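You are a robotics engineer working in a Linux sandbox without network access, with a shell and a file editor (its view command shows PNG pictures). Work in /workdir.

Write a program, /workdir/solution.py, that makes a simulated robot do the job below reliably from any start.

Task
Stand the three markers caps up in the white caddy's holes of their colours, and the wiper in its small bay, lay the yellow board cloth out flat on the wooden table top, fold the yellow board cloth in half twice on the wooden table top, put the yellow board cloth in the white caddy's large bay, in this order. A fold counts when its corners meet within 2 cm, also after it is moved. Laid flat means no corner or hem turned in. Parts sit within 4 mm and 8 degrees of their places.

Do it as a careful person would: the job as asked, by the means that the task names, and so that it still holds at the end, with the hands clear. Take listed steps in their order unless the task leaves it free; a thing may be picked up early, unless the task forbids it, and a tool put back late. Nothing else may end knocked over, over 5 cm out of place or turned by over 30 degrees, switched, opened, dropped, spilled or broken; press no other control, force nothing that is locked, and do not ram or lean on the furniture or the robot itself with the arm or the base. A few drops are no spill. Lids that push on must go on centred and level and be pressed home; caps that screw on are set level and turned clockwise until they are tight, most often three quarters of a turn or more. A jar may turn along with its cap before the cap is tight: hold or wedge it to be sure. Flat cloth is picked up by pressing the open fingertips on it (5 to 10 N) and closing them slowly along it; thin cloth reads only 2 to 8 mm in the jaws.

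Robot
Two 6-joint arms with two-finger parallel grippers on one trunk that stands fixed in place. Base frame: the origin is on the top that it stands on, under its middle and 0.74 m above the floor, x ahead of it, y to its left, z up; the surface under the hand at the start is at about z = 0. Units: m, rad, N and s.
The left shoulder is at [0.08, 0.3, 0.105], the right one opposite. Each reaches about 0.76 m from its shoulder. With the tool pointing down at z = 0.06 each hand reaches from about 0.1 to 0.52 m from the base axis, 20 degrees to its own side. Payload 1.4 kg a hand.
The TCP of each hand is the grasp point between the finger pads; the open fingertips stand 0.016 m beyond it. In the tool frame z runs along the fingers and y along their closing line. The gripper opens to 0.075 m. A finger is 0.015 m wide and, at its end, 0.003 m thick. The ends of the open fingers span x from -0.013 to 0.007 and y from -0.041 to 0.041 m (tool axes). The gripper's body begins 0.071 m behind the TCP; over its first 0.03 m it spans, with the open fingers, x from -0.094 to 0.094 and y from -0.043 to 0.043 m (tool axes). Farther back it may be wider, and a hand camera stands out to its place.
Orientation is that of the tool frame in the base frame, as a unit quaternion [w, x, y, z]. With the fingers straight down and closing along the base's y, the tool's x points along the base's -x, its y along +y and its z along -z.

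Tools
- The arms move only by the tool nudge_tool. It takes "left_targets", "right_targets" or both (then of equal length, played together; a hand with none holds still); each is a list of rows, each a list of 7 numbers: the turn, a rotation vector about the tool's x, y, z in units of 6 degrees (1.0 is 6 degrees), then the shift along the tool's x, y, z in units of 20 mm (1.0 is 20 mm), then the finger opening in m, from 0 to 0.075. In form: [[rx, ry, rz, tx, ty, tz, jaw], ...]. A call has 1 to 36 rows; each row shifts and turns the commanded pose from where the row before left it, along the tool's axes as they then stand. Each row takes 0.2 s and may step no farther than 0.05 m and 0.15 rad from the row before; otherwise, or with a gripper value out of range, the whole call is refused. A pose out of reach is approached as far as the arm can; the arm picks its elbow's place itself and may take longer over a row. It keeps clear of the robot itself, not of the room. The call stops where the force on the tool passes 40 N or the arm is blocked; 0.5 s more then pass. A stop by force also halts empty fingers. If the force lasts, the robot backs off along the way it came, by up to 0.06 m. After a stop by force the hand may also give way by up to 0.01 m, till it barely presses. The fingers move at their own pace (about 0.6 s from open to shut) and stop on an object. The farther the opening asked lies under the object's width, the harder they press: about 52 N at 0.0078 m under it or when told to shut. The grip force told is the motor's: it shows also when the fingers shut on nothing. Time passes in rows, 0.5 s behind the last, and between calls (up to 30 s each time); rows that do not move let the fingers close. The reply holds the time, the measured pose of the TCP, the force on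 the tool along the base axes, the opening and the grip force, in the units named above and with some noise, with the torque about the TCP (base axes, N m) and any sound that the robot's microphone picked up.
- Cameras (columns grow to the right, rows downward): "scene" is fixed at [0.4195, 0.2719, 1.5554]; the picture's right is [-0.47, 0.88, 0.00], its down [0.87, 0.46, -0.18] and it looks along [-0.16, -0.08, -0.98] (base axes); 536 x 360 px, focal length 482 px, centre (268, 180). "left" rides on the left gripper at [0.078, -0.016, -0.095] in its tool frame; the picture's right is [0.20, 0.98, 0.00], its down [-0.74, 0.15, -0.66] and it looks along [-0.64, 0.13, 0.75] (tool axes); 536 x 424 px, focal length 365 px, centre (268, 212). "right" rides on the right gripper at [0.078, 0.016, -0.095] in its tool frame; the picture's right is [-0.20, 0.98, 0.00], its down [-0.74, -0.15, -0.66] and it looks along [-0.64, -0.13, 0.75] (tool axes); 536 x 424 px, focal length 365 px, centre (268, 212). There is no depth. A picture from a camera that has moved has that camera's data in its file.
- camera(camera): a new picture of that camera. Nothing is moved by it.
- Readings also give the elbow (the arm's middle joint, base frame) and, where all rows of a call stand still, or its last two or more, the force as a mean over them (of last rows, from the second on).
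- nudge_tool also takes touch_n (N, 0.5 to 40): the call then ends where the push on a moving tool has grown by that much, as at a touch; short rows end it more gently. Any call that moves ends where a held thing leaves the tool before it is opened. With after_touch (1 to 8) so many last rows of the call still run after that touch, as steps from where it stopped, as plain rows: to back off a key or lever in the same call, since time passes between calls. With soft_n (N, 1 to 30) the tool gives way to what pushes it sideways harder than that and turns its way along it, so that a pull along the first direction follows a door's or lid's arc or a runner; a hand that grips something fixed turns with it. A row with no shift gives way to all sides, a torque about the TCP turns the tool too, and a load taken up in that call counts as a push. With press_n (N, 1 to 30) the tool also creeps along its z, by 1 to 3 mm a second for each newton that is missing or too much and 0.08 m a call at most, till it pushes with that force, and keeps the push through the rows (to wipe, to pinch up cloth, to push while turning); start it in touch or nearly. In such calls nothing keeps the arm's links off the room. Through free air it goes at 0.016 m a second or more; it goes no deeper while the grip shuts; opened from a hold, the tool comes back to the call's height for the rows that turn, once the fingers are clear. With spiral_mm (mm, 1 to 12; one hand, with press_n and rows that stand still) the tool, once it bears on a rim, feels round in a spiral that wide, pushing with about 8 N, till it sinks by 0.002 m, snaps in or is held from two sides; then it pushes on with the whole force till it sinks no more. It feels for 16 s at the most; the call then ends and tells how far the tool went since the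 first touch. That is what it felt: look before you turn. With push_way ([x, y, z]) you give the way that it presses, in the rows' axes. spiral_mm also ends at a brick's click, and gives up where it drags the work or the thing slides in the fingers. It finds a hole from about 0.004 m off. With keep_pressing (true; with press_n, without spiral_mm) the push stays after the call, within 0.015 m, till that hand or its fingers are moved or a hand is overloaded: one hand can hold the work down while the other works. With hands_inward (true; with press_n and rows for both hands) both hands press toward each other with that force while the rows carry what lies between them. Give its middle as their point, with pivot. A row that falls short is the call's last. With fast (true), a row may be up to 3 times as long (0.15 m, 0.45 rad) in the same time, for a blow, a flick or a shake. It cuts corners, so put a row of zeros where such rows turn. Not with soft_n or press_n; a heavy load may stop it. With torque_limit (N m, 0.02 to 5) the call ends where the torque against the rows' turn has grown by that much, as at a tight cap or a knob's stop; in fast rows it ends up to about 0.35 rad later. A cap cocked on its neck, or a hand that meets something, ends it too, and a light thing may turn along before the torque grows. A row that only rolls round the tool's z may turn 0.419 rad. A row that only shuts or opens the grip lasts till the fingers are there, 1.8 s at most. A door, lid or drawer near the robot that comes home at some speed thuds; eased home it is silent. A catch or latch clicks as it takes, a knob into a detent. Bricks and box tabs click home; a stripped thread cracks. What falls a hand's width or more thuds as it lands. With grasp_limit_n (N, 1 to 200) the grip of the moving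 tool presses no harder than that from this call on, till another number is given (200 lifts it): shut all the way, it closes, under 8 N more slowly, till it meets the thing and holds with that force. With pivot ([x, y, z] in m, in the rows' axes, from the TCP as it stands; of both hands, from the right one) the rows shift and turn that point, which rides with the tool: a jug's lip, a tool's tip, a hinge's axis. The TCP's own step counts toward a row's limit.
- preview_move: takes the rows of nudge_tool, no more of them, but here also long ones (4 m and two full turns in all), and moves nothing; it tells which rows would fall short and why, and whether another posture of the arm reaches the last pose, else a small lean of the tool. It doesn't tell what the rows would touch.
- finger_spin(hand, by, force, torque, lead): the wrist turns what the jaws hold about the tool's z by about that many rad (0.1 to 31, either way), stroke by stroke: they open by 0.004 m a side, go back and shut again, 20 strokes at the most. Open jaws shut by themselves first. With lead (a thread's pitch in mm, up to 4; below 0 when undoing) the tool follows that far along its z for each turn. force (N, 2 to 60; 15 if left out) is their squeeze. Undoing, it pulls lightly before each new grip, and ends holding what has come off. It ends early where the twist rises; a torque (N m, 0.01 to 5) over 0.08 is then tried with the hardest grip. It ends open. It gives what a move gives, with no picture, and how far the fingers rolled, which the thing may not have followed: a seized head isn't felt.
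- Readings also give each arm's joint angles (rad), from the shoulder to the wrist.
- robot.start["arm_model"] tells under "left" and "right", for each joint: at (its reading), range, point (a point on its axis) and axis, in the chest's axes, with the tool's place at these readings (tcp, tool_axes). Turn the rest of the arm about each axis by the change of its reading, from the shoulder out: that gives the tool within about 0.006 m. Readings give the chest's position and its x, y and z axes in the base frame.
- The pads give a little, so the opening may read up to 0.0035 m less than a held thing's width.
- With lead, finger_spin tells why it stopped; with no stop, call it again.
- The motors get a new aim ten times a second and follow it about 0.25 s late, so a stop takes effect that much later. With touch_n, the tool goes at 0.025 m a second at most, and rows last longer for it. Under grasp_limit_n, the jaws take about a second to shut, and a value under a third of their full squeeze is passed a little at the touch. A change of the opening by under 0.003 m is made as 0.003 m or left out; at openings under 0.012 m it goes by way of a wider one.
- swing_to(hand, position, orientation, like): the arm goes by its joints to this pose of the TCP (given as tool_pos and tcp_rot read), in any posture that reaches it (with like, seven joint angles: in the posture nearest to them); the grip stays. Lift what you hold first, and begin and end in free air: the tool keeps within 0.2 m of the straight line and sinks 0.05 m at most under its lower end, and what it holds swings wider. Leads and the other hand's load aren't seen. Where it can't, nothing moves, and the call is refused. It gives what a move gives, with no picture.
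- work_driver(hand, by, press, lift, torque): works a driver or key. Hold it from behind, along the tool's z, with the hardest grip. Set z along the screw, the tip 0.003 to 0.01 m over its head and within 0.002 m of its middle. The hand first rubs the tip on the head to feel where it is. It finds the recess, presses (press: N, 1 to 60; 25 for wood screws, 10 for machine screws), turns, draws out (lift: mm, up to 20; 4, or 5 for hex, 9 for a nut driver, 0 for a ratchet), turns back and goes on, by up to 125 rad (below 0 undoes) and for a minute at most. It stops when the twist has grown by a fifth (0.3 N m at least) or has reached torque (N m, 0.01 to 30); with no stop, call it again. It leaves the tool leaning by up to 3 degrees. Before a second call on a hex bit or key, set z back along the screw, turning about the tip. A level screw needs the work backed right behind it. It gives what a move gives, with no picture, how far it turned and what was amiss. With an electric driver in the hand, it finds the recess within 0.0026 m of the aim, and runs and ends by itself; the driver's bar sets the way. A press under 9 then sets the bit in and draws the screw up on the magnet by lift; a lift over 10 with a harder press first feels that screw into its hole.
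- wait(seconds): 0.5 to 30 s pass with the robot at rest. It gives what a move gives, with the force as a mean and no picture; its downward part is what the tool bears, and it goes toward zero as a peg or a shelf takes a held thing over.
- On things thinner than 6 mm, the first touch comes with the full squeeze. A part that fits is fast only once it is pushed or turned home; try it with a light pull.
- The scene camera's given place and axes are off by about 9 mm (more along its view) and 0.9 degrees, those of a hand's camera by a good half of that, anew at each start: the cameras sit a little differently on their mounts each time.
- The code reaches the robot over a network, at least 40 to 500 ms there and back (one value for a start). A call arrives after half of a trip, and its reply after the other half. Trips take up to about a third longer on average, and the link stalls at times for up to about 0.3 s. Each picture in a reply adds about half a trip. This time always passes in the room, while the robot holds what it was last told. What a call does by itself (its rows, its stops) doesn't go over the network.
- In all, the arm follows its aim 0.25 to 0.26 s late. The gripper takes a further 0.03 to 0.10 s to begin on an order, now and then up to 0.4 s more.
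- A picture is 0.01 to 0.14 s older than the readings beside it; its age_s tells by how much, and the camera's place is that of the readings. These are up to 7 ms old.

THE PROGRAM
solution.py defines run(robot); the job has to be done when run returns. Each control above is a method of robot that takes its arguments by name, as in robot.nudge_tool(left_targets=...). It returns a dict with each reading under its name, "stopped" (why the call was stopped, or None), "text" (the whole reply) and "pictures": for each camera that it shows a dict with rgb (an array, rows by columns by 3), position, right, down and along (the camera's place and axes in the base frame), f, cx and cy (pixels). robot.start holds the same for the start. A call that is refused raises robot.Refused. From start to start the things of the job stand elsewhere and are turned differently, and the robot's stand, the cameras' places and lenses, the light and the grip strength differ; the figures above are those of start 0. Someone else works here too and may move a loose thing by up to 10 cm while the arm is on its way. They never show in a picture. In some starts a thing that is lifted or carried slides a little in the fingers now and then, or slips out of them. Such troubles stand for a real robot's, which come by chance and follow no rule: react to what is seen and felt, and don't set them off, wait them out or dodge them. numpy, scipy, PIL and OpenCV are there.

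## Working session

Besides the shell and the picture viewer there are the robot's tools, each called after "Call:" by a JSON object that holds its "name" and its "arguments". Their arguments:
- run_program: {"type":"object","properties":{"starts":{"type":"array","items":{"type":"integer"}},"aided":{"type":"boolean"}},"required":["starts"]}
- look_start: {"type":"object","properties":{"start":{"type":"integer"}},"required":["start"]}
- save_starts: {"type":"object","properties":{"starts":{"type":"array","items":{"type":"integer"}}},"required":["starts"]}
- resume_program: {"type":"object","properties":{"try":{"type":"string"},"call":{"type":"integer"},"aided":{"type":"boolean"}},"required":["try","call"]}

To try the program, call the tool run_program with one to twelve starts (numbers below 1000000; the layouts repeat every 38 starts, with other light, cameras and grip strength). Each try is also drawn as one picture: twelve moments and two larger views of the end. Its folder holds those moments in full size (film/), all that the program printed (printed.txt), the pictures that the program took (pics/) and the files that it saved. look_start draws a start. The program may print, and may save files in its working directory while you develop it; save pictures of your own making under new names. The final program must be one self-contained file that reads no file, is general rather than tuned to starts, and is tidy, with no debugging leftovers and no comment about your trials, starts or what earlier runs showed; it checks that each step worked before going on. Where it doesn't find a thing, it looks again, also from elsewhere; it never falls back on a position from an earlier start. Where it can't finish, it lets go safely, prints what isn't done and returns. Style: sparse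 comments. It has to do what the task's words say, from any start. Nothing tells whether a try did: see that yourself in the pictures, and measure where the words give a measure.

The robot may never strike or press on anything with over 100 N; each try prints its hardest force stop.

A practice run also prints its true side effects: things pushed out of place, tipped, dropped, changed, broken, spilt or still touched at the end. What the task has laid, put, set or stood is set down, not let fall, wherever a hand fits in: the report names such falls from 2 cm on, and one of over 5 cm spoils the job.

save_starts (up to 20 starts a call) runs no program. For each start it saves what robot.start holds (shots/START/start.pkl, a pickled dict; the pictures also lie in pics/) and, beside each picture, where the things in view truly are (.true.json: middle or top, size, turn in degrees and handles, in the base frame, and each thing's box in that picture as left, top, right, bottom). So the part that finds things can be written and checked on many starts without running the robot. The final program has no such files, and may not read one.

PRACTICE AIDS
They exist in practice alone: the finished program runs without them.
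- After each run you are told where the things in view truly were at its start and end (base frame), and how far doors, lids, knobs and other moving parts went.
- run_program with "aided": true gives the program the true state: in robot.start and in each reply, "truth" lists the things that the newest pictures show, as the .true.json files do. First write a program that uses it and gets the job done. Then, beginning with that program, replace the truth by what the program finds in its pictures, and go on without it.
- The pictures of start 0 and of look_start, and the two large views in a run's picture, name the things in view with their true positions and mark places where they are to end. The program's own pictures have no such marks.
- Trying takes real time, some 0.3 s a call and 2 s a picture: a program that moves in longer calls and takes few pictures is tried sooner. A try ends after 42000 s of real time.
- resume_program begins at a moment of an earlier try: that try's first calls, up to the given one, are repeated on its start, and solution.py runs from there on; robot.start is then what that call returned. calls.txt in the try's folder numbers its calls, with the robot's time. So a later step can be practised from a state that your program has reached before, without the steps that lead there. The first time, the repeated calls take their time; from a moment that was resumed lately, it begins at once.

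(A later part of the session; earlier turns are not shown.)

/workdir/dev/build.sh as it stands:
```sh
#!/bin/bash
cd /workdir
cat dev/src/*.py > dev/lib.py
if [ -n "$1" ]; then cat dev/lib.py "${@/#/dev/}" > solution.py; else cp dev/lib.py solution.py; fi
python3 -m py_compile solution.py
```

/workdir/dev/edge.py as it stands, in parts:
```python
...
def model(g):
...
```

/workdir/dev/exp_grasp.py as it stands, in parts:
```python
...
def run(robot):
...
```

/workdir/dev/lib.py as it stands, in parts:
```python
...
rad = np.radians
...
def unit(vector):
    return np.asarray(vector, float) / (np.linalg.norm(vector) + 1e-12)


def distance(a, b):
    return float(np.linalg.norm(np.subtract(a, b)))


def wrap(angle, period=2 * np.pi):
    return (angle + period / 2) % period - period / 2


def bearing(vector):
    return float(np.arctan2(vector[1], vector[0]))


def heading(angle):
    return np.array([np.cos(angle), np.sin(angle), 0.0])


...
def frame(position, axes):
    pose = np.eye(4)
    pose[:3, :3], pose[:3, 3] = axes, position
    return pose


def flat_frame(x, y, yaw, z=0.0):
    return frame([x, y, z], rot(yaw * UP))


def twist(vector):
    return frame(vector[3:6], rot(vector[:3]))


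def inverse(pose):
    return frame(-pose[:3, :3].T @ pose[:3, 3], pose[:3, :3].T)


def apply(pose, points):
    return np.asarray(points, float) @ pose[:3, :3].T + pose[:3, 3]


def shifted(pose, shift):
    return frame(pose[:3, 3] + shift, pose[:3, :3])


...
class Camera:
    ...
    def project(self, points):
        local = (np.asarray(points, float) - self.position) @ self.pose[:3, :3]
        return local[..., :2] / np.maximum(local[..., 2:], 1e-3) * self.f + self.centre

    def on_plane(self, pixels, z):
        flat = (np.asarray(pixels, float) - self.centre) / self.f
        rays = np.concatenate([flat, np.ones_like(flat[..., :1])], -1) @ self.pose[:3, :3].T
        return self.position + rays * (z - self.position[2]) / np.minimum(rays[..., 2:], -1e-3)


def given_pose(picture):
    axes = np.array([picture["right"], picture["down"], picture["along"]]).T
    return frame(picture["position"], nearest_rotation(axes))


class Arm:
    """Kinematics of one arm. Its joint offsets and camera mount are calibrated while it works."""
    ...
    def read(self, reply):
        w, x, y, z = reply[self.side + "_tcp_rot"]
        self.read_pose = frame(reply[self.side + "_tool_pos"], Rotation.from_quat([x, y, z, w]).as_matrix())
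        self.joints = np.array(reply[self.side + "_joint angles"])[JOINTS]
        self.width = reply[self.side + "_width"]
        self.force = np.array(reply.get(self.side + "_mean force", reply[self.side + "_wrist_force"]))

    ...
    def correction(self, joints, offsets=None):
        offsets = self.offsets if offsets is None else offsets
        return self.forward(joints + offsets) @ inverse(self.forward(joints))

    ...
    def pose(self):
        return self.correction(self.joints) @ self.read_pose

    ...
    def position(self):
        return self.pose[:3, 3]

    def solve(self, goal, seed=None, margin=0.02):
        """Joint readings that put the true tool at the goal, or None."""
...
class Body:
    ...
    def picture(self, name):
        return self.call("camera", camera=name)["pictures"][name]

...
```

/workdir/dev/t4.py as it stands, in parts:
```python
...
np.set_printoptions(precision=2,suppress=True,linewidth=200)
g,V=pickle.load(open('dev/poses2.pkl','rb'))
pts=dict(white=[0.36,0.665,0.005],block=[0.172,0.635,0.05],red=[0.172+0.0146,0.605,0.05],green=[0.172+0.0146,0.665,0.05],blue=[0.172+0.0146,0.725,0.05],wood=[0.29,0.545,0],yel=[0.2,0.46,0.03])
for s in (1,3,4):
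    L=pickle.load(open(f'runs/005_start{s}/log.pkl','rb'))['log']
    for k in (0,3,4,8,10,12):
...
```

```bash
cd /workdir; python3 - <<'E'
from PIL import Image
import numpy as np
P='runs/007_start3/pics/'
def f(n):
    a=np.array(Image.open(P+n).convert('RGB')).astype(float)[130:]; a=np.clip(255*(a/150)**0.7,0,255).astype(np.uint8)
    return Image.fromarray(a).resize((1072,588),Image.BICUBIC)
W=Image.new('RGB',(1072,1200)); W.paste(f('060_left.png'),(0,0)); W.paste(f('058_left.png'),(0,600)); W.save('view/a.png')
E
```

```text
(no output)
```

View /workdir/view/a.png

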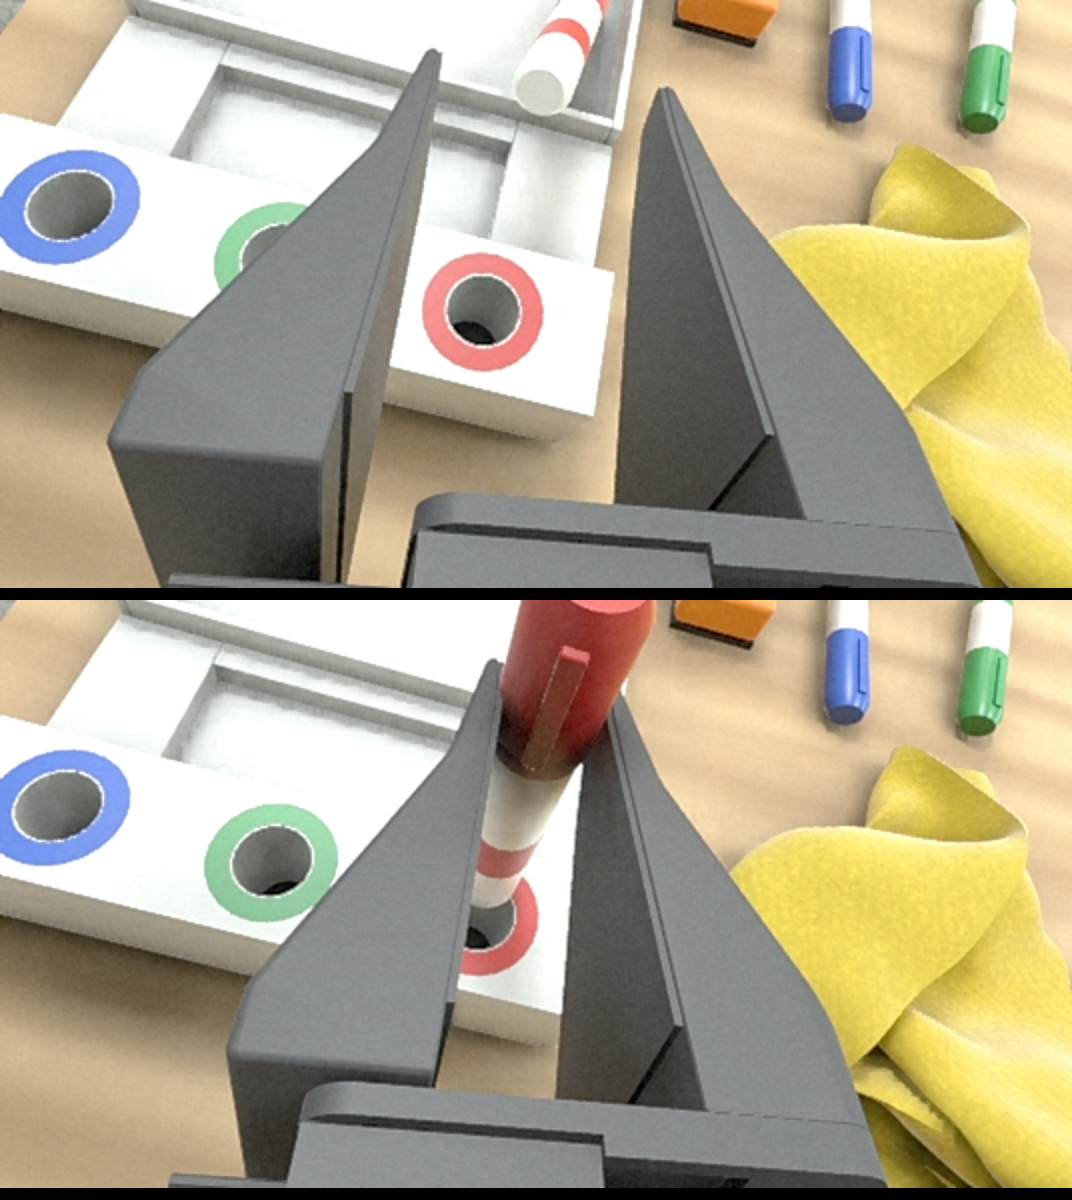

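```bash
cd /workdir; cat > dev/t5.py <<'E'
import sys,pickle; sys.path.insert(0,'dev')
from lib import *
np.set_printoptions(precision=4,suppress=True,linewidth=200)
def tip(pic,u0):
    g=cv2.GaussianBlur(pic['rgb'].astype(np.float32).max(2),(0,0),0.6)
    x,y=np.round(u0).astype(int); w=g[y-35:y+45,x-35:x+35]
    lo,hi=np.percentile(w,6),np.median(w[:15])
    if hi<1.8*lo: return None
    w=cv2.resize(w,None,fx=4,fy=4,interpolation=cv2.INTER_LINEAR)
    lab,n=ndimage.label(w<(lo+hi)/2); ids=np.bincount(lab[-1])[1:]
    if not len(ids): return None
    ys,xs=np.nonzero(lab==ids.argmax()+1); t=ys<ys.min()+12
    return np.array([(xs[t].mean()+.5)/4-.5+x-35,(ys.min())/4-.5+y-35])
obs=[]
for s in range(40):
    d=pickle.load(open(f'shots/{s}/start.pkl','rb'))
    for side in('left','right'):
        A=Arm(side,d); pic=d['pictures'][side]; cam=Camera(A.given_mount,pic)
        if s<4: print(s,side,A.given_mount[:3,3],A.given_mount[:3,2],pic['f'])
        o=[tip(pic,cam.project([0.003,k*0.039,0.016])) for k in(-1,1)]
        if o[0] is not None and o[1] is not None: obs.append((cam,np.array(o)))
f=lambda x:np.concatenate([(c.project([[x[0],-x[1],x[2]],x])-o).ravel() for c,o in obs])
r=least_squares(f,[0.003,0.039,0.016],loss='soft_l1',f_scale=8); print(len(obs),r.x,r.fun.reshape(-1,4).std(0),np.median(abs(r.fun)))
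log=pickle.load(open('runs/007_start3/log.pkl','rb')) if 0 else None
d=pickle.load(open('shots/3/start.pkl','rb'))
from PIL import Image
for side,ns in(('left',('003','007','010','014','017')),('right',('004','008','011','015','018'))):
    A=Arm(side,d); pic=dict(d['pictures'][side]); cam=Camera(A.given_mount,pic); O=[]
    for n,j in zip(ns,(0.075,0.06,0.045,0.03,0.018)):
        pic['rgb']=np.array(Image.open(f'runs/007_start3/pics/{n}_{side}.png').convert('RGB'))
        O.append((j,[tip(pic,cam.project([0.003,k*(j/2+.002),0.016])) for k in(-1,1)]))
    def g(x):
        c=Camera(twist(x[:6])@A.given_mount,pic)
        return np.r_[np.concatenate([c.project([r.x[0],k*(j/2+x[6]),r.x[2]])-u for j,o in O for k,u in zip((-1,1),o) if u is not None]),x[:6]/np.r_[[.009]*3,[.005]*3]*.3]
    e=least_squares(g,np.zeros(7)); print(side,e.x,e.fun.round(1))
    if side=='left': C=Camera(twist(e.x[:6])@A.given_mount,pic)
V=dict(kink=[(-1,.0402,377,140),(1,.0402,727,190),(-1,.0182,448,150),(1,.0182,662,185)],shoulder=[(-1,.0402,140,377),(1,.0402,915,430),(-1,.0182,250,385),(1,.0182,822,420)],
 base=[(-1,.0402,110,440),(-1,.0182,230,450)],pad=[(-1,.0402,346,392),(1,.0402,772,435),(-1,.0182,448,402),(1,.0182,680,425)])
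for n,o in V.items():
    e=least_squares(lambda x:np.concatenate([C.project([x[0],k*(j/2+x[1]),x[2]])-[u/2-.5,v/2+129.5] for k,j,u,v in o]),[0.01,0.01,-0.03]); print(n,e.x,e.fun.round(1))
for k,j,u,v in [(1,.0402,642,140),(1,.0402,615,500),(1,.0182,557,490),(-1,.0402,385,400),(-1,.0402,352,580),(1,.0402,628,260),(-1,.0402,322,462)]:
    ray=C.pose[:3,:3]@np.r_[(np.array([u/2-.5,v/2+129.5])-C.centre)/C.f,1]; print(k,u,v,C.position+ray*(k*j/2-C.position[1])/ray[1])
E
python3 dev/t5.py
```

```text
0 left [ 0.0772 -0.0166 -0.0944] [-0.6414  0.1346  0.7553] 365.1
0 right [ 0.0767  0.0161 -0.0944] [-0.6423 -0.1327  0.7549] 365.1
1 left [ 0.0786 -0.0155 -0.0946] [-0.6437  0.1341  0.7534] 365.1
1 right [ 0.0788  0.0166 -0.0942] [-0.6442 -0.1325  0.7533] 365.1
2 left [ 0.0771 -0.0174 -0.0946] [-0.6421  0.1329  0.755 ] 365.1
2 right [ 0.0766  0.0154 -0.0942] [-0.6433 -0.1352  0.7536] 365.1
3 left [ 0.0789 -0.0156 -0.0943] [-0.6432  0.1344  0.7538] 365.1
3 right [ 0.0788  0.0164 -0.0943] [-0.6426 -0.1334  0.7545] 365.1
79 [0.0054 0.0395 0.0173] [ 9.0669  9.8278 13.2374 11.0667] 6.157825670919365
left [-0.0068 -0.0001  0.0055 -0.0012 -0.0027 -0.0002  0.0016] [ 0.1  0.   0.   0.1 -0.  -0.2  0.  -0.   0.   0.1  0.   0.1 -0.1  0.  -0.  -0.1 -0.   0.  -0.  -0.1 -0.2 -0.   0.2 -0.1 -0.2 -0. ]
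right [ 0.0012 -0.0002 -0.0008 -0.0028  0.0006  0.0029  0.0016] [ 0.   0.  -0.  -0.1 -0.1 -0.  -0.  -0.   0.   0.1 -0.   0.   0.  -0.1  0.1  0.  -0.  -0.1 -0.   0.2  0.  -0.  -0.  -0.2  0.   0.2]
kink [ 0.006   0.0075 -0.0105] [-1.   0.1  0.2  0.8  0.5  0.5 -0.5 -1.5]
shoulder [-0.0003  0.0268 -0.0473] [ 3.4 -5.9 -3.4  5.8 -0.9 -4.8  3.9  6.9]
base [ 0.0057  0.0249 -0.0591] [ 0.  -0.1 -0.   0.1]
pad [ 0.0055  0.0042 -0.0516] [-0.1  0.1 -0.3 -0.4  0.2  0.1  0.4  0.2]
1 642 140 [-0.0055  0.0201  0.0145]
1 615 500 [-0.0428  0.0201 -0.0382]
1 557 490 [-0.0392  0.0091 -0.039 ]
-1 385 400 [ 0.0037 -0.0201 -0.051 ]
-1 352 580 [ 0.0157 -0.0201 -0.0733]
1 628 260 [-0.0215  0.0201 -0.0023]
-1 322 462 [ 0.06   -0.0201 -0.0859]
```

```bash
cd /workdir
cat > dev/src/c_vision.py <<'E'


WOOD = np.array([0.17, 0.0, -0.31])
COLOURS = ("red", "green", "blue")
FINGERTIP = np.array([0.0055, 0.0016, 0.0165])
FINGER_FACES = (
    [(0.006, 0, 0.017), (0.006, 0.0035, 0.017), (0.006, 0.0075, -0.01), (0.005, 0.026, -0.047), (0.008, 0.027, -0.085),
     (0.008, 0, -0.085)],
    [(0.006, 0, 0.017), (-0.006, 0, 0.015), (-0.0215, 0, -0.002), (-0.043, 0, -0.038), (-0.045, 0, -0.07),
     (0.008, 0, -0.085)])


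def sample(image, pixels, outside=0.0):
    flat = np.ascontiguousarray(pixels, np.float32).reshape(-1, pixels.shape[-2], 2)
    values = cv2.remap(image, flat, None, cv2.INTER_LINEAR, borderValue=(outside,) * 4)
    return values.reshape(pixels.shape[:-1] + image.shape[2:])


def finger_points(points, width, sign):
    return (np.array(points, float) + [0, width / 2, 0]) * [1, sign, 1]


class View:
    """A picture, the pose that it was taken from, and its colours relative to white."""

    def __init__(self, picture, arm=None, cast=None):
        self.picture, self.arm = picture, arm
        self.grey = cv2.GaussianBlur(picture["rgb"].astype(np.float32), (0, 0), 0.6)
        self.log = np.log(self.grey + 4) - np.float32(0 if cast is None else cast)
        self.clear = np.ones(self.grey.shape[:2], np.float32)
        self.measured = given_pose(picture) if arm is None else None
        if arm is not None:
            self.joints, self.width = arm.joints, arm.width
            self.read_pose = given_pose(picture) @ inverse(arm.given_mount)
            self.mask_fingers()

    def mask_fingers(self):
        fingers = np.zeros(self.clear.shape, np.uint8)
        for sign in (-1, 1):
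            for face in FINGER_FACES:
                outline = self.tool_camera.project(finger_points(face, self.width, sign))
                cv2.fillPoly(fingers, [np.round(outline).astype(np.int32)], 1)
        fingers[int(self.tool_camera.project([0.022, 0.0, -0.071])[1]):] = 1
        self.clear = np.float32(1 - cv2.dilate(fingers, np.ones((7, 7), np.uint8)))

    @property
    def tool_camera(self):
        return Camera(self.arm.mount, self.picture)

    @property
    def camera(self):
        if self.measured is not None:
            return Camera(self.measured, self.picture)
        return Camera(self.arm.correction(self.joints) @ self.read_pose @ self.arm.mount, self.picture)

    def likeness(self, colour):
        """From 0 to 1 for each pixel; 0.5 is the colour's border."""
        a, b = self.log[..., 0] - self.log[..., 1], self.log[..., 2] - self.log[..., 1]
        margin = {
            "red": lambda: np.minimum(a + 0.7 * b, a - b) - 0.3,
            "green": lambda: -a - np.maximum(b, 0) * 1.5 - 0.22,
            "blue": lambda: b - np.maximum(a, 0) - 0.25,
            "orange": lambda: np.minimum(a - 0.37, -b - 0.25),
            "yellow": lambda: -b - 1.2 * np.maximum(np.abs(a - 0.14) - 0.08, 0) - 0.55,
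            "wood": lambda: 0.17 - np.hypot(a - WOOD[0], b - WOOD[2]),
            "white": lambda: 0.16 - np.hypot(a, b),
        }[colour]()
        return np.float32(np.clip(0.5 + 2.5 * margin, 0, 1))

    def blobs(self, colour, z, smallest, largest):
        """Outlines, on the plane at height z, of the patches of a colour with an area in this range."""
        mask = np.uint8(self.likeness(colour) * self.clear > 0.5)
        mask = cv2.morphologyEx(mask, cv2.MORPH_CLOSE, np.ones((3, 3), np.uint8))
        camera, found = self.camera, []
        for contour in cv2.findContours(mask, cv2.RETR_EXTERNAL, cv2.CHAIN_APPROX_NONE)[0]:
            if len(contour) >= 6:
                blob = Blob(contour[:, 0], camera, z)
                blob.cut = bool(sample(self.clear, blob.pixels[:, None] + [[2, 0], [-2, 0], [0, 2], [0, -2]]).min() < 0.5)
                if smallest < blob.area < largest:
                    found.append(blob)
        return found

    def fingertips(self):
        """Pixels of the two fingertips where they stand out from what is behind them, else None."""
        found = []
        for sign in (-1, 1):
            x, y = np.round(self.tool_camera.project(finger_points(FINGERTIP, self.width, sign))).astype(int)
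            if y < 45 or not 45 < x < self.clear.shape[1] - 45:
                return None
            window = cv2.resize(self.grey[y - 45:y + 55, x - 45:x + 45].max(2), None, fx=4, fy=4)
            dark, light = np.percentile(window, 5), np.median(window[:60])
            labels = ndimage.label(window < (dark + light) / 2)[0]
            if light < 1.6 * dark or not labels[-1].any():
                return None
            rows, columns = np.nonzero(labels == np.bincount(labels[-1])[1:].argmax() + 1)
            top = columns[rows < rows.min() + 12]
            if rows.min() < 8 or np.ptp(top) > 56:
                return None
            found.append([(top.mean() + 0.5) / 4 + x - 45.5, rows.min() / 4 + y - 45.5])
        return np.array(found)


class Blob:
    def __init__(self, pixels, camera, z):
        self.pixels, self.cut = pixels, False
        self.outline = camera.on_plane(pixels, z)
        moments = cv2.moments(np.float32(self.outline[:, :2] * 1000))
        total = max(moments["m00"], 1e-6)
        self.area = total * 1e-6
        self.centre = np.array([moments["m10"] / total / 1000, moments["m01"] / total / 1000, z])
        self.axis = 0.5 * np.arctan2(2 * moments["mu11"], moments["mu20"] - moments["mu02"])


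class Plan:
    """A grid on the table, for top views."""

    def __init__(self, x_range, y_range, step):
        self.step, self.origin = step, np.array([x_range[0], y_range[0]])
        self.x, self.y = np.meshgrid(np.arange(*x_range, step), np.arange(*y_range, step))

    def draw(self, view, image, z=0.0, outside=0.0):
        return sample(image, view.camera.project(np.stack([self.x, self.y, np.full_like(self.x, z)], -1)), outside)

    def to_table(self, cells):
        return np.asarray(cells, float) * self.step + self.origin

    def to_cells(self, points):
        return (np.asarray(points, float)[..., :2] - self.origin) / self.step


def colour_cast(views):
    """What light and camera add to the log colours, taken from the table's wood."""
    plan = Plan((0.1, 0.45), (-0.1, 0.55), 0.005)
    logs = np.concatenate([plan.draw(v, np.log(v.grey + 4))[plan.draw(v, v.clear) > 0.99] for v in views])
    chroma = logs - logs[:, 1:2]
    typical = np.median(chroma, 0)
    for _ in range(5):
        typical = np.median(chroma[np.linalg.norm(chroma - typical, axis=1) < 0.15], 0)
    return typical - WOOD


def match_edges(view, image, camera, points, tangents, reach):
    """For each model point in sight, the strongest edge within reach pixels along its normal."""
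    pixels = camera.project(points)
    along = camera.project(points + 1e-3 * tangents) - pixels
    along /= np.linalg.norm(along, axis=1, keepdims=True) + 1e-9
    normals = along[:, ::-1] * [-1, 1]
    steps = np.arange(-reach - 1, reach + 1.01, 0.5)
    lines = pixels[:, None] + normals[:, None] * steps[None, :, None]
    profiles = sum(sample(image, lines + k * along[:, None]) for k in (-2, 0, 2)).reshape(*lines.shape[:2], -1) / 3
    slope = np.linalg.norm(profiles[:, 2:] - profiles[:, :-2], axis=2)
    left, middle, right = slope[:, :-2], slope[:, 1:-1], slope[:, 2:]
    steps = steps[2:-2]
    usable = sample(view.clear, lines) > 0.99
    score = middle * np.exp(-0.5 * (steps / reach) ** 2) * (middle >= left) * (middle > right)
    score *= usable[:, :-4] & usable[:, 4:]
    best = np.arange(len(points)), score.argmax(1)
    offset = steps[best[1]] + 0.25 * (left - right)[best] / np.minimum((left - 2 * middle + right)[best], -1e-6)
    in_sight = usable[:, len(steps) // 2 + 2]
    good = in_sight & (score[best] > 0.035)
    return good, pixels + normals * offset[:, None], normals, int(in_sight.sum())


class Fit:
    """A thing's pose fitted to edges in pictures. spread is how far its six freedoms (turns, then shifts,
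    in the axes of pivot) may be from the guess; model(eye) gives the edges that are seen from eye."""

    def __init__(self, sights, model, guess, spread, stages, pivot=None):
        pivot = guess if pivot is None else pivot
        spread, rest = np.array(spread, float), inverse(pivot) @ guess
        state = np.zeros(6)
        self.pose, self.share, self.count, self.covariance = guess, 0.0, 0, np.diag(spread ** 2)
        for colour, reach in stages:
            matches, total = [], 0
            for view, camera in sights:
                points, tangents = model(apply(inverse(self.pose), camera.position))
                image = view.log if colour is None else view.likeness(colour)
                good, pixels, normals, seen = match_edges(view, image, camera, apply(self.pose, points),
                                                          tangents @ self.pose[:3, :3].T, reach)
                matches.append((camera, points[good], pixels[good], normals[good]))
                total += seen
            if sum(len(m[1]) for m in matches) < 10:
                self.share, self.count = 0.0, 0
                return

            def misses(x):
                pose = pivot @ twist(x * spread) @ rest
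                return np.concatenate([((c.project(apply(pose, p)) - u) * n).sum(1) for c, p, u, n in matches])

            scale = reach / 4
            for _ in range(5):
                miss = misses(state)
                weight = 1 / (1 + (miss / scale) ** 2) / (2 * scale) ** 2
                jacobian = np.array([misses(state + 1e-3 * e) - miss for e in np.eye(6)]).T / 1e-3
                normal = jacobian.T * weight @ jacobian + np.eye(6)
                state = state - np.linalg.solve(normal, jacobian.T * weight @ miss + state)
            self.pose = pivot @ twist(state * spread) @ rest
            self.count = int((np.abs(misses(state)) < 0.9).sum())
            self.share = self.count / max(total, 1)
            self.covariance = np.linalg.inv(normal) * np.outer(spread, spread)


def segments(pairs, spacing):
    points, tangents = [], []
    for a, b in np.array(pairs, float):
        count = max(2, int(distance(a, b) / spacing))
        points.append(a + (b - a) * (np.arange(count)[:, None] + 1) / (count + 1))
        tangents.append(np.tile(unit(b - a), (count, 1)))
    return np.concatenate(points), np.concatenate(tangents)


def arc(centre, radius, first, second, angles):
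    cos, sin = np.cos(angles)[:, None], np.sin(angles)[:, None]
    return centre + radius * (cos * first + sin * second), cos * second - sin * first


def joined(parts):
    return tuple(np.concatenate(column) for column in zip(*parts))
E
cat > dev/src/d_things.py <<'E'


# The caddy's frame: origin under its middle, x from the holes toward the large bay.
CADDY_HALF = np.array([0.1535, 0.097])
RIM_TOP, DECK_TOP, BLOCK_TOP, BAY_FLOOR = 0.0275, 0.0154, 0.05, 0.005
LARGE_BAY = np.array([0.0567, 0.0, BAY_FLOOR])
SMALL_BAY = np.array([-0.0737, 0.0, BAY_FLOOR])
HOLES = np.array([[-0.1314, y, BLOCK_TOP] for y in (-0.06, 0.0, 0.06)])
RING_RADII = (0.0178, 0.0114)
CADDY_SOLIDS = np.array([
    [(-0.0402, -0.097, 0), (0.1535, -0.0932, RIM_TOP)], [(-0.0402, 0.0932, 0), (0.1535, 0.097, RIM_TOP)],
    [(-0.0402, -0.097, 0), (-0.0364, 0.097, RIM_TOP)], [(0.1497, -0.097, 0), (0.1535, 0.097, RIM_TOP)],
    [(-0.1535, -0.097, 0), (-0.1093, 0.097, BLOCK_TOP)], [(-0.1034, -0.097, 0), (-0.0963, 0.097, DECK_TOP)],
    [(-0.1034, -0.097, 0), (-0.0402, -0.0576, DECK_TOP)], [(-0.1034, 0.0576, 0), (-0.0402, 0.097, DECK_TOP)]])

# A marker's frame: origin at its foot, x toward its cap.
MARKER_LENGTH, BODY_RADIUS, CAP_RADIUS, TOP_RADIUS = 0.134, 0.009, 0.01, 0.008
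BAND_FROM, BAND_TO, CAP_FROM, TAPER_FROM = 0.0245, 0.044, 0.083, 0.122
CAP_MIDDLE, BAND_MIDDLE = (CAP_FROM + MARKER_LENGTH) / 2, (BAND_FROM + BAND_TO) / 2

# The wiper's frame: origin under its middle, x along it.
WIPER_HALF = np.array([0.056, 0.021])
WIPER_TOP, FELT_TOP, WIPER_ROUNDING = 0.029, 0.005, 0.003

FREE = [0.08] * 3 + [0.03] * 3
ON_TABLE = [0.002, 0.002, 0.2, 0.02, 0.02, 0.001]


def rectangle(x0, x1, y, z):
    corners = [(x0, -y, z), (x1, -y, z), (x1, y, z), (x0, y, z)]
    return list(zip(corners, corners[1:] + corners[:1]))


def ring_edges(eye=None):
    angles = np.arange(20) * np.pi / 10
    return joined(arc(hole, radius, *np.eye(3)[:2], angles) for hole in HOLES for radius in RING_RADII)


def caddy_edges(eye):
    lines = (rectangle(-0.0402, 0.1535, 0.097, RIM_TOP) + rectangle(-0.0364, 0.1497, 0.0932, RIM_TOP)
             + rectangle(-0.1535, -0.1093, 0.097, BLOCK_TOP) + rectangle(-0.0963, -0.0511, 0.0576, DECK_TOP)
             + [rectangle(-0.1034, -0.0402, 0.097, DECK_TOP)[k] for k in (0, 2, 3)])
    points, tangents = joined([segments(lines, 0.008), ring_edges()])
    crossings = (CADDY_SOLIDS[None] + [[3e-4], [-3e-4]] - points[:, None, None]) / (eye - points + 1e-9)[:, None, None]
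    enter, leave = crossings.min(2).max(2), crossings.max(2).min(2)
    seen = ~((enter < leave) & (leave > 0) & (enter < 1)).any(1)
    return points[seen], tangents[seen]


def marker_axes(eye):
    facing = unit(eye * [0, 1, 1])
    return np.array([1.0, 0, 0]), facing, np.cross([1.0, 0, 0], facing)


def marker_edges(eye):
    axis, facing, side = marker_axes(eye)
    grazing = np.arccos(min(CAP_RADIUS / np.linalg.norm(eye[1:]), 1.0))
    lines = []
    for sign in (-1, 1):
        out = np.cos(grazing) * facing + sign * np.sin(grazing) * side
        lines += [(axis * 0.006 + out * BODY_RADIUS, axis * CAP_FROM + out * BODY_RADIUS),
                  (axis * CAP_FROM + out * CAP_RADIUS, axis * TAPER_FROM + out * CAP_RADIUS)]
    near = np.linspace(-0.75, 0.75, 11) * grazing
    circles = [arc(axis * s, r, facing, side, near)
               for s, r in ((BAND_FROM, BODY_RADIUS), (BAND_TO, BODY_RADIUS), (CAP_FROM, CAP_RADIUS))]
    top = np.linspace(-1.2, 1.2, 15) + (np.pi if eye[0] > MARKER_LENGTH else 0)
    return joined([segments(lines, 0.005), *circles, arc(axis * MARKER_LENGTH, TOP_RADIUS, facing, side, top)])


def marker_paint(eye):
    """Points on and beside a marker, +1 where it is coloured and -1 where it is not."""
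    axis, facing, side = marker_axes(eye)
    along = np.arange(0.004, MARKER_LENGTH, 0.004)
    painted = np.where(((along > BAND_FROM) & (along < BAND_TO)) | (along > CAP_FROM), 1.0, -1.0)
    parts = [(np.outer(along, axis) + BODY_RADIUS * (np.cos(a) * facing + np.sin(a) * side), painted) for a in (-0.7, 0, 0.7)]
    cap = np.outer(along[along > CAP_FROM], axis)
    parts += [(cap + sign * side * (CAP_RADIUS + 0.002), -np.ones(len(cap))) for sign in (-1, 1)]
    beyond = np.pi if eye[0] > MARKER_LENGTH else 0
    for radius, gap, label in ((TOP_RADIUS - 0.002, -0.001, 1), (TOP_RADIUS + 0.002, 0.001, -1)):
        points = arc(axis * (MARKER_LENGTH + gap), radius, facing, side, np.linspace(-1, 1, 9) + beyond)[0]
        parts.append((points, np.full(9, label)))
    return joined(parts)


def wiper_edges(eye):
    """The outline of the wiper's orange shell, a box with rounded edges."""
    middle = np.array([0, 0, (WIPER_TOP + FELT_TOP) / 2])
    half = np.r_[WIPER_HALF, (WIPER_TOP - FELT_TOP) / 2] - WIPER_ROUNDING
    lines = []
    for k, axis in enumerate(np.eye(3)):
        for first in np.eye(3)[(k + 1) % 3] * [[1], [-1]]:
            for second in np.eye(3)[(k + 2) % 3] * [[1], [-1]]:
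                centre = middle + (first + second) * half
                if ((eye - centre) @ first > WIPER_ROUNDING) != ((eye - centre) @ second > WIPER_ROUNDING):
                    out = unit(np.cross(axis, eye - centre))
                    out *= WIPER_ROUNDING * np.sign(out @ (first + second))
                    lines.append((centre + out - axis * half, centre + out + axis * half))
    return segments(lines, 0.003)


def find_rings(view):
    """The colours and places of the caddy's three rings, in their order along the row, or None."""
    white, camera = view.likeness("white"), view.camera
    candidates = []
    for colour in COLOURS:
        rings = []
        for blob in view.blobs(colour, BLOCK_TOP, 3e-4, 2.2e-3):
            around = arc(blob.centre, 0.0205, *np.eye(3)[:2], np.arange(16) * np.pi / 8)[0]
            if not blob.cut and np.mean(sample(white, camera.project(around)) > 0.4) > 0.25:
                rings.append((colour, blob.centre))
        candidates.append(rings)
    best, least = None, 0.03
    for trio in ((r, g, b) for r in candidates[0] for g in candidates[1] for b in candidates[2]):
        for k in range(3):
            row = [trio[k - 1], trio[k], trio[k - 2]]
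            a, b, c = (ring[1] for ring in row)
            misfit = 2 * distance((a + c) / 2, b) + 0.7 * abs(distance(a, c) - 0.12)
            if misfit < least:
                best, least = row, misfit
    return best


def rough_caddy(view):
    """The caddy's pose and the colours of its holes from the rings, or None."""
    row = find_rings(view)
    if row is None:
        return None
    white, options = view.likeness("white") * view.clear, []
    for rings in (row, row[::-1]):
        yaw = bearing(rings[2][1] - rings[0][1]) - np.pi / 2
        pose = flat_frame(*(rings[1][1] - HOLES[1, 0] * heading(yaw))[:2], yaw)
        inside = [(x, y, 0.01) for x in np.linspace(-0.09, 0.12, 12) for y in np.linspace(-0.07, 0.07, 8)]
        options.append((sample(white, view.camera.project(apply(pose, inside))).mean(), pose, [r[0] for r in rings]))
    return max(options, key=lambda option: option[0])[1:]


def fit_caddy(view, guess, search=False):
    """The caddy as this view sees it. With search, the guess is only good at the rings."""
    sights = [(view, view.camera)]
    if not search:
        return Fit(sights, caddy_edges, guess, FREE, [(None, r) for r in (8, 5, 3, 2)], view.camera.pose)
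    pivot = guess @ frame(HOLES[1], np.eye(3))
    rings = Fit(sights, ring_edges, guess, FREE, [(None, r) for r in (8, 6, 4, 3, 2)], pivot).pose
    pivot = rings @ frame(HOLES[1], np.eye(3))
    starts = [pivot @ twist([0, tilt, 0, 0, 0, 0]) @ inverse(pivot) @ rings for tilt in rad([0, -1.5, 1.5, -3, 3])]
    return max((fit_caddy(view, start) for start in starts), key=lambda fit: fit.count)


def rough_marker(view, colour, caddy=None):
    """A lying marker's pose from its cap and its band, or None."""
    blobs = [b for b in view.blobs(colour, CAP_RADIUS, 8e-5, 3e-3) if caddy is None or not on_holes(caddy, b.centre)]
    white, camera = view.likeness("white"), view.camera
    best, least = None, 0.02
    for cap in blobs:
        for band in blobs:
            misfit = abs(distance(cap.centre, band.centre) - (CAP_MIDDLE - BAND_MIDDLE))
            if cap.area > 1.25 * band.area and cap.area > 3e-4 and not cap.cut and misfit < least:
                between = band.centre + np.outer([0.3, 0.4, 0.5], cap.centre - band.centre)
                if sample(white, camera.project(between)).mean() > 0.4:
                    best, least = (cap, band), misfit
    if best is None:
        return None
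    yaw = bearing(best[0].centre - best[1].centre)
    foot = (best[0].centre + best[1].centre - heading(yaw) * (CAP_MIDDLE + BAND_MIDDLE)) / 2
    return flat_frame(foot[0], foot[1], yaw, BODY_RADIUS)


def on_holes(caddy, point):
    x, y, _ = apply(inverse(caddy), point)
    return abs(x - HOLES[0, 0]) < 0.035 and abs(y) < 0.11


def fit_marker(sights, colour, guess, spread):
    stages = [(colour, 8), (colour, 5), (None, 4), (None, 2), (None, 2)]
    return Fit(sights, marker_edges, guess, spread, stages, guess @ frame([0.09, 0, 0], np.eye(3)))


def held_marker(view, colour, guess):
    """The pose in the tool's frame of the marker between the jaws."""
    camera, likeness = view.tool_camera, (view.likeness(colour) - 0.5) * view.clear
    points, labels = marker_paint(apply(inverse(guess), camera.position))
    shifts = np.array([(x, 0, z) for x in np.arange(-0.024, 0.025, 0.002) for z in np.arange(-0.008, 0.013, 0.002)])
    best, most = guess, -np.inf
    for angle in rad(np.arange(-30, 31, 2)):
        turned = twist([0, angle, 0, 0, 0, 0]) @ guess
        scores = sample(likeness, camera.project(apply(turned, points) + shifts[:, None])) @ labels
        if scores.max() > most:
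            best, most = shifted(turned, shifts[scores.argmax()]), scores.max()
    return fit_marker([(view, camera)], colour, best, [1e-4, 0.06, 0.06, 0.004, 0.004, 0.004])


def rough_wiper(view):
    blobs = [b for b in view.blobs("orange", 0.022, 2e-3, 0.014) if not b.cut]
    if not blobs:
        return None
    blob = max(blobs, key=lambda b: b.area)
    return flat_frame(*blob.centre[:2], blob.axis)


def fit_wiper(sights, guess, spread, reach=16):
    stages = [("orange", r) for r in (reach, 10, 6, 3)] + [(None, 2), (None, 2)]
    return Fit(sights, wiper_edges, guess, spread, stages)
E
dev/build.sh; cat > dev/t6.py <<'E'
import sys,pickle,json; sys.path.insert(0,'dev')
from lib import *
np.set_printoptions(precision=3,suppress=True,linewidth=200)
for s in range(40):
    d=pickle.load(open(f'shots/{s}/start.pkl','rb')); T={t['name']:t for t in json.load(open(f'shots/{s}/pics/000_scene.true.json'))['things']}
    p=d['pictures']['scene']; cast=colour_cast([View(p)]); v=View(p,None,cast)
    c=rough_caddy(v); o=[]
    if c is not None: o.append(f'caddy {((c[0][:2,3]-[0.303,0.665])*1e3).round()} {np.degrees(bearing(c[0][:3,0])):.1f} {"".join(x[0] for x in c[1])}')
    for col in COLOURS:
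        m=rough_marker(v,col,None if c is None else c[0]); t=T.get(col+' board marker')
        if m is not None: o.append(f'{col[0]} {((apply(m,[0.067,0,0])-t["centre"])[:2]*1e3).round()} {np.degrees(wrap(bearing(m[:3,0])-rad(t["yaw"]+90))):.0f}')
    w=rough_wiper(v); t=T['orange board wiper']
    if w is not None: o.append(f'w {((w[:2,3]-t["centre"][:2])*1e3).round()}')
    print(s,cast[[0,2]].round(2),' | '.join(o))
E
python3 dev/t6.py
```

```text
0 [ 0.03 -0.05] caddy [  9. -11.] -0.7 rgb | g [  5. -17.] -2 | b [  6. -14.] -2 | w [ 10. -14.]
1 [-0.02 -0.02] r [-17. -18.] -2 | g [-15. -19.] -1 | b [-16. -17.] -2 | w [-11. -20.]
2 [ 0.1 -0.1] caddy [-3.  7.] -0.9 rgb | g [-10.   5.] -3 | b [-10.   6.] -3 | w [-8.  4.]
3 [0.01 0.02] r [-11.  10.] -2 | g [-7.  8.] -4 | b [-7.  8.] -3 | w [-4.  9.]
4 [0.01 0.03] caddy [ 2. -3.] 0.6 rgb | r [ 2. -1.] -2 | b [ 3. -3.] -1 | w [ 2. -1.]
5 [-0.    0.07] caddy [-3. 31.] 1.4 rgb | g [ 1. 29.] -4 | b [ 1. 33.] -2 | w [ 0. 31.]
6 [ 0.06 -0.  ] caddy [15. -4.] -0.4 rgb | r [13. -9.] -3 | g [ 11. -12.] -3 | b [ 12. -11.] -2 | w [15. -7.]
7 [ 0.08 -0.05] caddy [ -7. -26.] 0.1 rgb | r [-12. -23.] -3 | g [-11. -23.] -2 | b [-12. -23.] -3 | w [-11. -25.]
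8 [ 0.03 -0.03] caddy [-16. -14.] 0.5 rgb | r [-19. -10.] -1 | b [-20. -11.] -3 | w [-19. -11.]
9 [0.02 0.  ] caddy [8. 9.] -0.0 rgb | g [5. 8.] -3 | b [5. 8.] -3 | w [6. 8.]
10 [ 0.33 -0.25] r [ -2. -16.] -3 | g [  1. -10.] -4 | b [  0. -16.] -3 | w [  4. -17.]
11 [ 0.07 -0.02] caddy [  4. -12.] 0.7 rgb | g [  6. -13.] -3 | b [  4. -12.] -3 | w [  4. -14.]
12 [-0.02  0.04] caddy [ 5. 30.] -0.9 rgb | r [-3. 29.] -3 | g [-5. 29.] -3 | b [-2. 29.] -4 | w [ 1. 27.]
13 [-0.02  0.02] caddy [ 1. -4.] -0.9 rgb | r [-11.  -8.] -4 | g [-8. -7.] -4 | b [-7. -6.] -3 | w [-1. -8.]
14 [ 0.05 -0.06] caddy [ -7. -17.] -0.9 rgb | r [-19. -14.] -3 | g [-17. -15.] -3 | b [-15. -15.] -3 | w [-12. -17.]
15 [ 0.07 -0.06] caddy [ 20. -14.] -0.7 rgb | r [ 10. -10.] -4 | g [10. -9.] -4 | b [ 12. -12.] -4 | w [ 13. -12.]
16 [ 0. -0.] caddy [10.  4.] 0.1 rgb | r [5. 2.] -3 | g [ 4. -0.] -2 | b [5. 1.] -3 | w [9. 2.]
17 [ 0.06 -0.06] caddy [-12.  -3.] -0.2 rgb | r [-16.  -4.] -3 | b [-15.  -3.] -2 | w [-11.  -2.]
18 [ 0.07 -0.04] caddy [-9. -0.] -0.4 rgb | r [-15.   1.] -3 | g [-13.   2.] -3 | b [-13.   0.] -3 | w [-12.   1.]
19 [ 0.03 -0.04] caddy [ -9. -17.] 0.2 rgb | r [-13. -18.] -3 | b [-13. -17.] -3 | w [-10. -18.]
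20 [ 0.11 -0.07] r [-12.  10.] -4 | b [-12.  10.] -2 | w [-12.   6.]
21 [ 0.05 -0.02] caddy [  6. -20.] 0.3 rgb | r [  0. -15.] 0 | w [  4. -18.]
22 [ 0.05 -0.02] caddy [19.  3.] 0.5 rgb | r [17.  3.] -3 | b [16.  5.] -2 | w [20.  3.]
23 [ 0.05 -0.04] caddy [-6. 25.] 1.2 rgb | r [-3. 27.] -2 | g [-2. 23.] -2 | b [-4. 27.] -1 | w [-4. 25.]
24 [ 0.07 -0.1 ] caddy [-9. -9.] 0.2 rgb | r [-17.  -4.] -3 | b [-16.  -8.] -3 | w [-13.  -9.]
25 [ 0.07 -0.11] caddy [ 5. -9.] -0.6 rgb | r [ -0. -11.] -4 | g [ -4. -12.] -3
26 [ 0.07 -0.08] caddy [6. 5.] -0.6 rgb | g [-2. 11.] -3 | b [-2.  9.] -4 | w [-0.  8.]
27 [ 0.05 -0.06] caddy [-20.   6.] 0.4 rgb | r [-23.   5.] -3 | g [-21.   1.] -4 | b [-23.   4.] -2 | w [-20.   4.]
28 [ 0.01 -0.02] r [28. 42.] -1 | b [27. 41.] -1 | w [29. 41.]
29 [ 0.05 -0.07] caddy [13. 10.] -2.1 rgb | r [6. 6.] -6 | b [8. 7.] -4 | w [11.  5.]
30 [ 0.01 -0.02] caddy [1. 4.] 0.5 rgb | r [-4.  2.] -5 | b [-5.  3.] -3 | w [-0.  1.]
31 [ 0.01 -0.01] caddy [ -8. -12.] 1.0 rgb | r [ -7. -14.] -2 | g [ -7. -16.] -2 | b [ -8. -14.] -3 | w [ -9. -14.]
32 [ 0.11 -0.06] r [ 1. -3.] -4 | b [ 3. -5.] -5 | w [ 6. -4.]
33 [ 0.07 -0.11] caddy [ 4. 15.] -1.0 rgb | r [-6. 14.] -4 | g [-9. 13.] -4 | b [-5. 14.] -4 | w [ 1. 12.]
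34 [ 0.01 -0.02] caddy [26. -8.] 0.7 rgb | r [23. -8.] -2 | g [22. -8.] -3 | b [ 21. -10.] -2 | w [23. -9.]
35 [ 0.03 -0.05] caddy [-14.   2.] 0.7 rgb | r [-19.   0.] -4 | g [-17.  -1.] -3 | b [-19.  -0.] -3 | w [-17.   1.]
36 [ 0.05 -0.04] r [26. -7.] -3 | g [27. -9.] -2 | b [26. -7.] -2 | w [28. -7.]
37 [ 0.1  -0.07] caddy [4. 6.] 0.1 rgb | r [-0.  7.] -3 | g [1. 9.] -2 | b [-1.  7.] -4 | w [2. 6.]
38 [0.04 0.04] caddy [19. -7.] -0.1 rgb | r [16. -7.] -3 | g [17. -9.] -2 | b [18. -8.] -2 | w [18. -8.]
39 [ 0.03 -0.03] r [ 1. -5.] -1 | g [ 3. -5.] -1 | b [ 2. -5.] -2 | w [ 2. -4.]
```

```bash
cd /workdir; cat > dev/t7.py <<'E'
import sys,pickle,json,time; sys.path.insert(0,'dev')
import lib
from lib import *
np.set_printoptions(precision=4,suppress=True,linewidth=200)
g,V=pickle.load(open('dev/poses2.pkl','rb'))
sets=[]
for s in (3,4,1):
    D=pickle.load(open(f'runs/005_start{s}/log.pkl','rb')); A=Arm('left',D['start']); views=[]
    for k,e in enumerate(D['log']):
        if (s,k) not in V or (s==1 and k>7): continue
        A.read(e['r']); v=View(e['pic'],A); v.measured=frame(V[s,k][1],V[s,k][0])
        f=fit_caddy(v,flat_frame(0.303,0.665,0)); v.measured=flat_frame(0.303,0.665,0)@inverse(f.pose)@v.measured
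        if f.share>0.7: views.append(v)
    T={t['name']:t for t in json.load(open(f'shots/{s}/pics/000_scene.true.json'))['things']}
    S=[(v,v.camera) for v in views]; print(s,len(S))
    for c in COLOURS:
        t=T[c+' board marker']; y=rad(t['yaw']+87); G=flat_frame(*(np.array(t['centre'])-heading(y)*0.067)[:2],y,0.009)
        sets.append([S,c,G,t])
    t=T['orange board wiper']; sets.append([S,'w',flat_frame(*t['centre'][:2],rad(t['yaw'])),t])
names=['BODY_RADIUS','CAP_RADIUS','TOP_RADIUS','BAND_FROM','BAND_TO','CAP_FROM','FELT_TOP','WIPER_ROUNDING','WIPER_TOP','wx','wy']
def get(): return np.array([getattr(lib,n) for n in names[:-2]]+list(lib.WIPER_HALF))
def put(x):
    for n,v in zip(names[:-2],x): setattr(lib,n,v)
    lib.WIPER_HALF=np.array(x[-2:])
for it in range(4):
    M=[]
    for e in sets:
        S,c,G,t=e
        f=fit_wiper(S,G,ON_TABLE) if c=='w' else fit_marker(S,c,G,[1e-4,0.02,0.1,0.01,0.01,0.002]); e[2]=f.pose
        if it==3: print(c,f.count,round(f.share,2),apply(f.pose,[0 if c=='w' else 0.067,0,0]),t['centre'],np.degrees(bearing(f.pose[:3,0])).round(1),t['yaw'],np.degrees(f.pose[2,0]).round(2))
        mod=wiper_edges if c=='w' else marker_edges
        for v,cam in S:
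            eye=apply(inverse(f.pose),cam.position); P,Tn=mod(eye)
            good,u,n,_=match_edges(v,v.log,cam,apply(f.pose,P),Tn@f.pose[:3,:3].T,2)
            if good.sum()>15: M.append((mod,eye,cam,f.pose,good,u,n,len(P)))
    x0=get()
    def res(x):
        put(x0+x[:len(x0)]*1e-3); o=[x[:len(x0)]*0.1]
        for mod,eye,cam,pose,good,u,n,N in M:
            P=mod(eye)[0]
            o.append(((cam.project(apply(pose,P))-u)*n).sum(1)[good] if len(P)==N else np.ones(good.sum()))
        return np.concatenate(o)
    r=least_squares(res,np.zeros(len(x0)),loss='cauchy',diff_step=1e-3,max_nfev=8); put(x0+r.x*1e-3); print(dict(zip(names,get().round(5).tolist())))
E
time python3 dev/t7.py
```

```text
3 15
4 15
1 8
{'BODY_RADIUS': 0.009, 'CAP_RADIUS': 0.01, 'TOP_RADIUS': 0.008, 'BAND_FROM': 0.0245, 'BAND_TO': 0.044, 'CAP_FROM': 0.083, 'FELT_TOP': 0.005, 'WIPER_ROUNDING': 0.003, 'WIPER_TOP': 0.029, 'wx': 0.056, 'wy': 0.021}
{'BODY_RADIUS': 0.009, 'CAP_RADIUS': 0.01, 'TOP_RADIUS': 0.008, 'BAND_FROM': 0.0245, 'BAND_TO': 0.044, 'CAP_FROM': 0.083, 'FELT_TOP': 0.005, 'WIPER_ROUNDING': 0.003, 'WIPER_TOP': 0.029, 'wx': 0.056, 'wy': 0.021}
{'BODY_RADIUS': 0.009, 'CAP_RADIUS': 0.01, 'TOP_RADIUS': 0.008, 'BAND_FROM': 0.0245, 'BAND_TO': 0.044, 'CAP_FROM': 0.083, 'FELT_TOP': 0.005, 'WIPER_ROUNDING': 0.003, 'WIPER_TOP': 0.029, 'wx': 0.056, 'wy': 0.021}
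red 0 0.0 [0.311 0.286 0.009] [0.311, 0.286, 0.01] 175.0 88.0 0.0
green 182 0.78 [0.3983 0.3794 0.0087] [0.401, 0.379, 0.01] 163.6 79.0 3.95
blue 469 0.7 [0.3859 0.4571 0.0065] [0.386, 0.459, 0.01] 174.8 90.0 4.01
w 834 0.84 [ 0.4059  0.5264 -0.0005] [0.406, 0.526, 0.015] -179.6 -180.0 0.08
red 238 0.78 [0.3897 0.3881 0.0084] [0.392, 0.389, 0.01] 173.5 90.0 4.78
green 0 0.0 [0.328 0.244 0.009] [0.328, 0.244, 0.01] -142.0 131.0 0.0
blue 150 0.79 [0.3569 0.3438 0.0103] [0.364, 0.343, 0.01] -177.6 95.0 1.18
w 943 0.84 [ 0.3845  0.5272 -0.0007] [0.385, 0.527, 0.015] 176.5 177.0 0.3
red 0 0.0 [0.383 0.388 0.009] [0.383, 0.388, 0.01] 175.0 88.0 0.0
green 0 0.0 [0.388 0.323 0.009] [0.388, 0.323, 0.01] -165.0 108.0 0.0
blue 119 0.65 [0.411  0.4455 0.0066] [0.411, 0.447, 0.01] 174.2 89.0 3.48
w 439 0.86 [ 0.3552  0.5162 -0.0005] [0.356, 0.516, 0.015] 165.6 166.0 0.05
{'BODY_RADIUS': 0.009, 'CAP_RADIUS': 0.01, 'TOP_RADIUS': 0.008, 'BAND_FROM': 0.0245, 'BAND_TO': 0.044, 'CAP_FROM': 0.083, 'FELT_TOP': 0.005, 'WIPER_ROUNDING': 0.003, 'WIPER_TOP': 0.029, 'wx': 0.056, 'wy': 0.021}
real	0m10.514s
user	0m10.528s
sys	0m0.508s
```

```bash
cd /workdir; cat > dev/ov.py <<'E'
import numpy as np, cv2
from PIL import Image
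def overlay(view,cam,items,scale=2,box=None,gain=1.4):
    from lib import apply, inverse
    im=cv2.resize(np.clip(view.picture['rgb']*gain,0,255).astype(np.uint8),None,fx=scale,fy=scale,interpolation=cv2.INTER_CUBIC)
    U=[]
    for model,pose in items:
        u=cam.project(apply(pose,model(apply(inverse(pose),cam.position))[0])); U.append(u)
        for p in u: cv2.circle(im,tuple(np.round((p+0.5)*scale-0.5).astype(int).tolist()),1,(255,0,255),-1)
    if box=='auto':
        U=np.concatenate(U); a=np.maximum(U.min(0)-12,0); b=U.max(0)+12; box=(*a,*b)
    if box is not None: b=(np.array(box)*scale).astype(int); im=im[b[1]:b[3],b[0]:b[2]]
    return im
def tile(ims,out='view/a.png',width=1500):
    x=y=h=0; P=[]
    for im in ims:
        if x+im.shape[1]>width and x>0: x=0;y+=h;h=0
        P.append((x,y)); x+=im.shape[1]+2; h=max(h,im.shape[0]+2)
    W=Image.new('RGB',(max(p[0]+i.shape[1] for p,i in zip(P,ims)),y+h))
    for p,im in zip(P,ims): W.paste(Image.fromarray(im),p)
    W.save(out)
E
cat >> dev/t7.py <<'E'
from ov import *
S,c,G,t=sets[2]; ims=[overlay(v,cam,[(marker_edges,G)],4,'auto') for v,cam in (S[0],S[7],S[8],S[9],S[11])]
S,c,G,t=sets[3]; ims+=[overlay(v,cam,[(wiper_edges,G)],3,'auto') for v,cam in (S[4],S[9])]
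tile(ims)
E
sed -i 's/for it in range(4)/for it in range(1)/' dev/t7.py; python3 dev/t7.py >/dev/null
```

```text
(no output)
```

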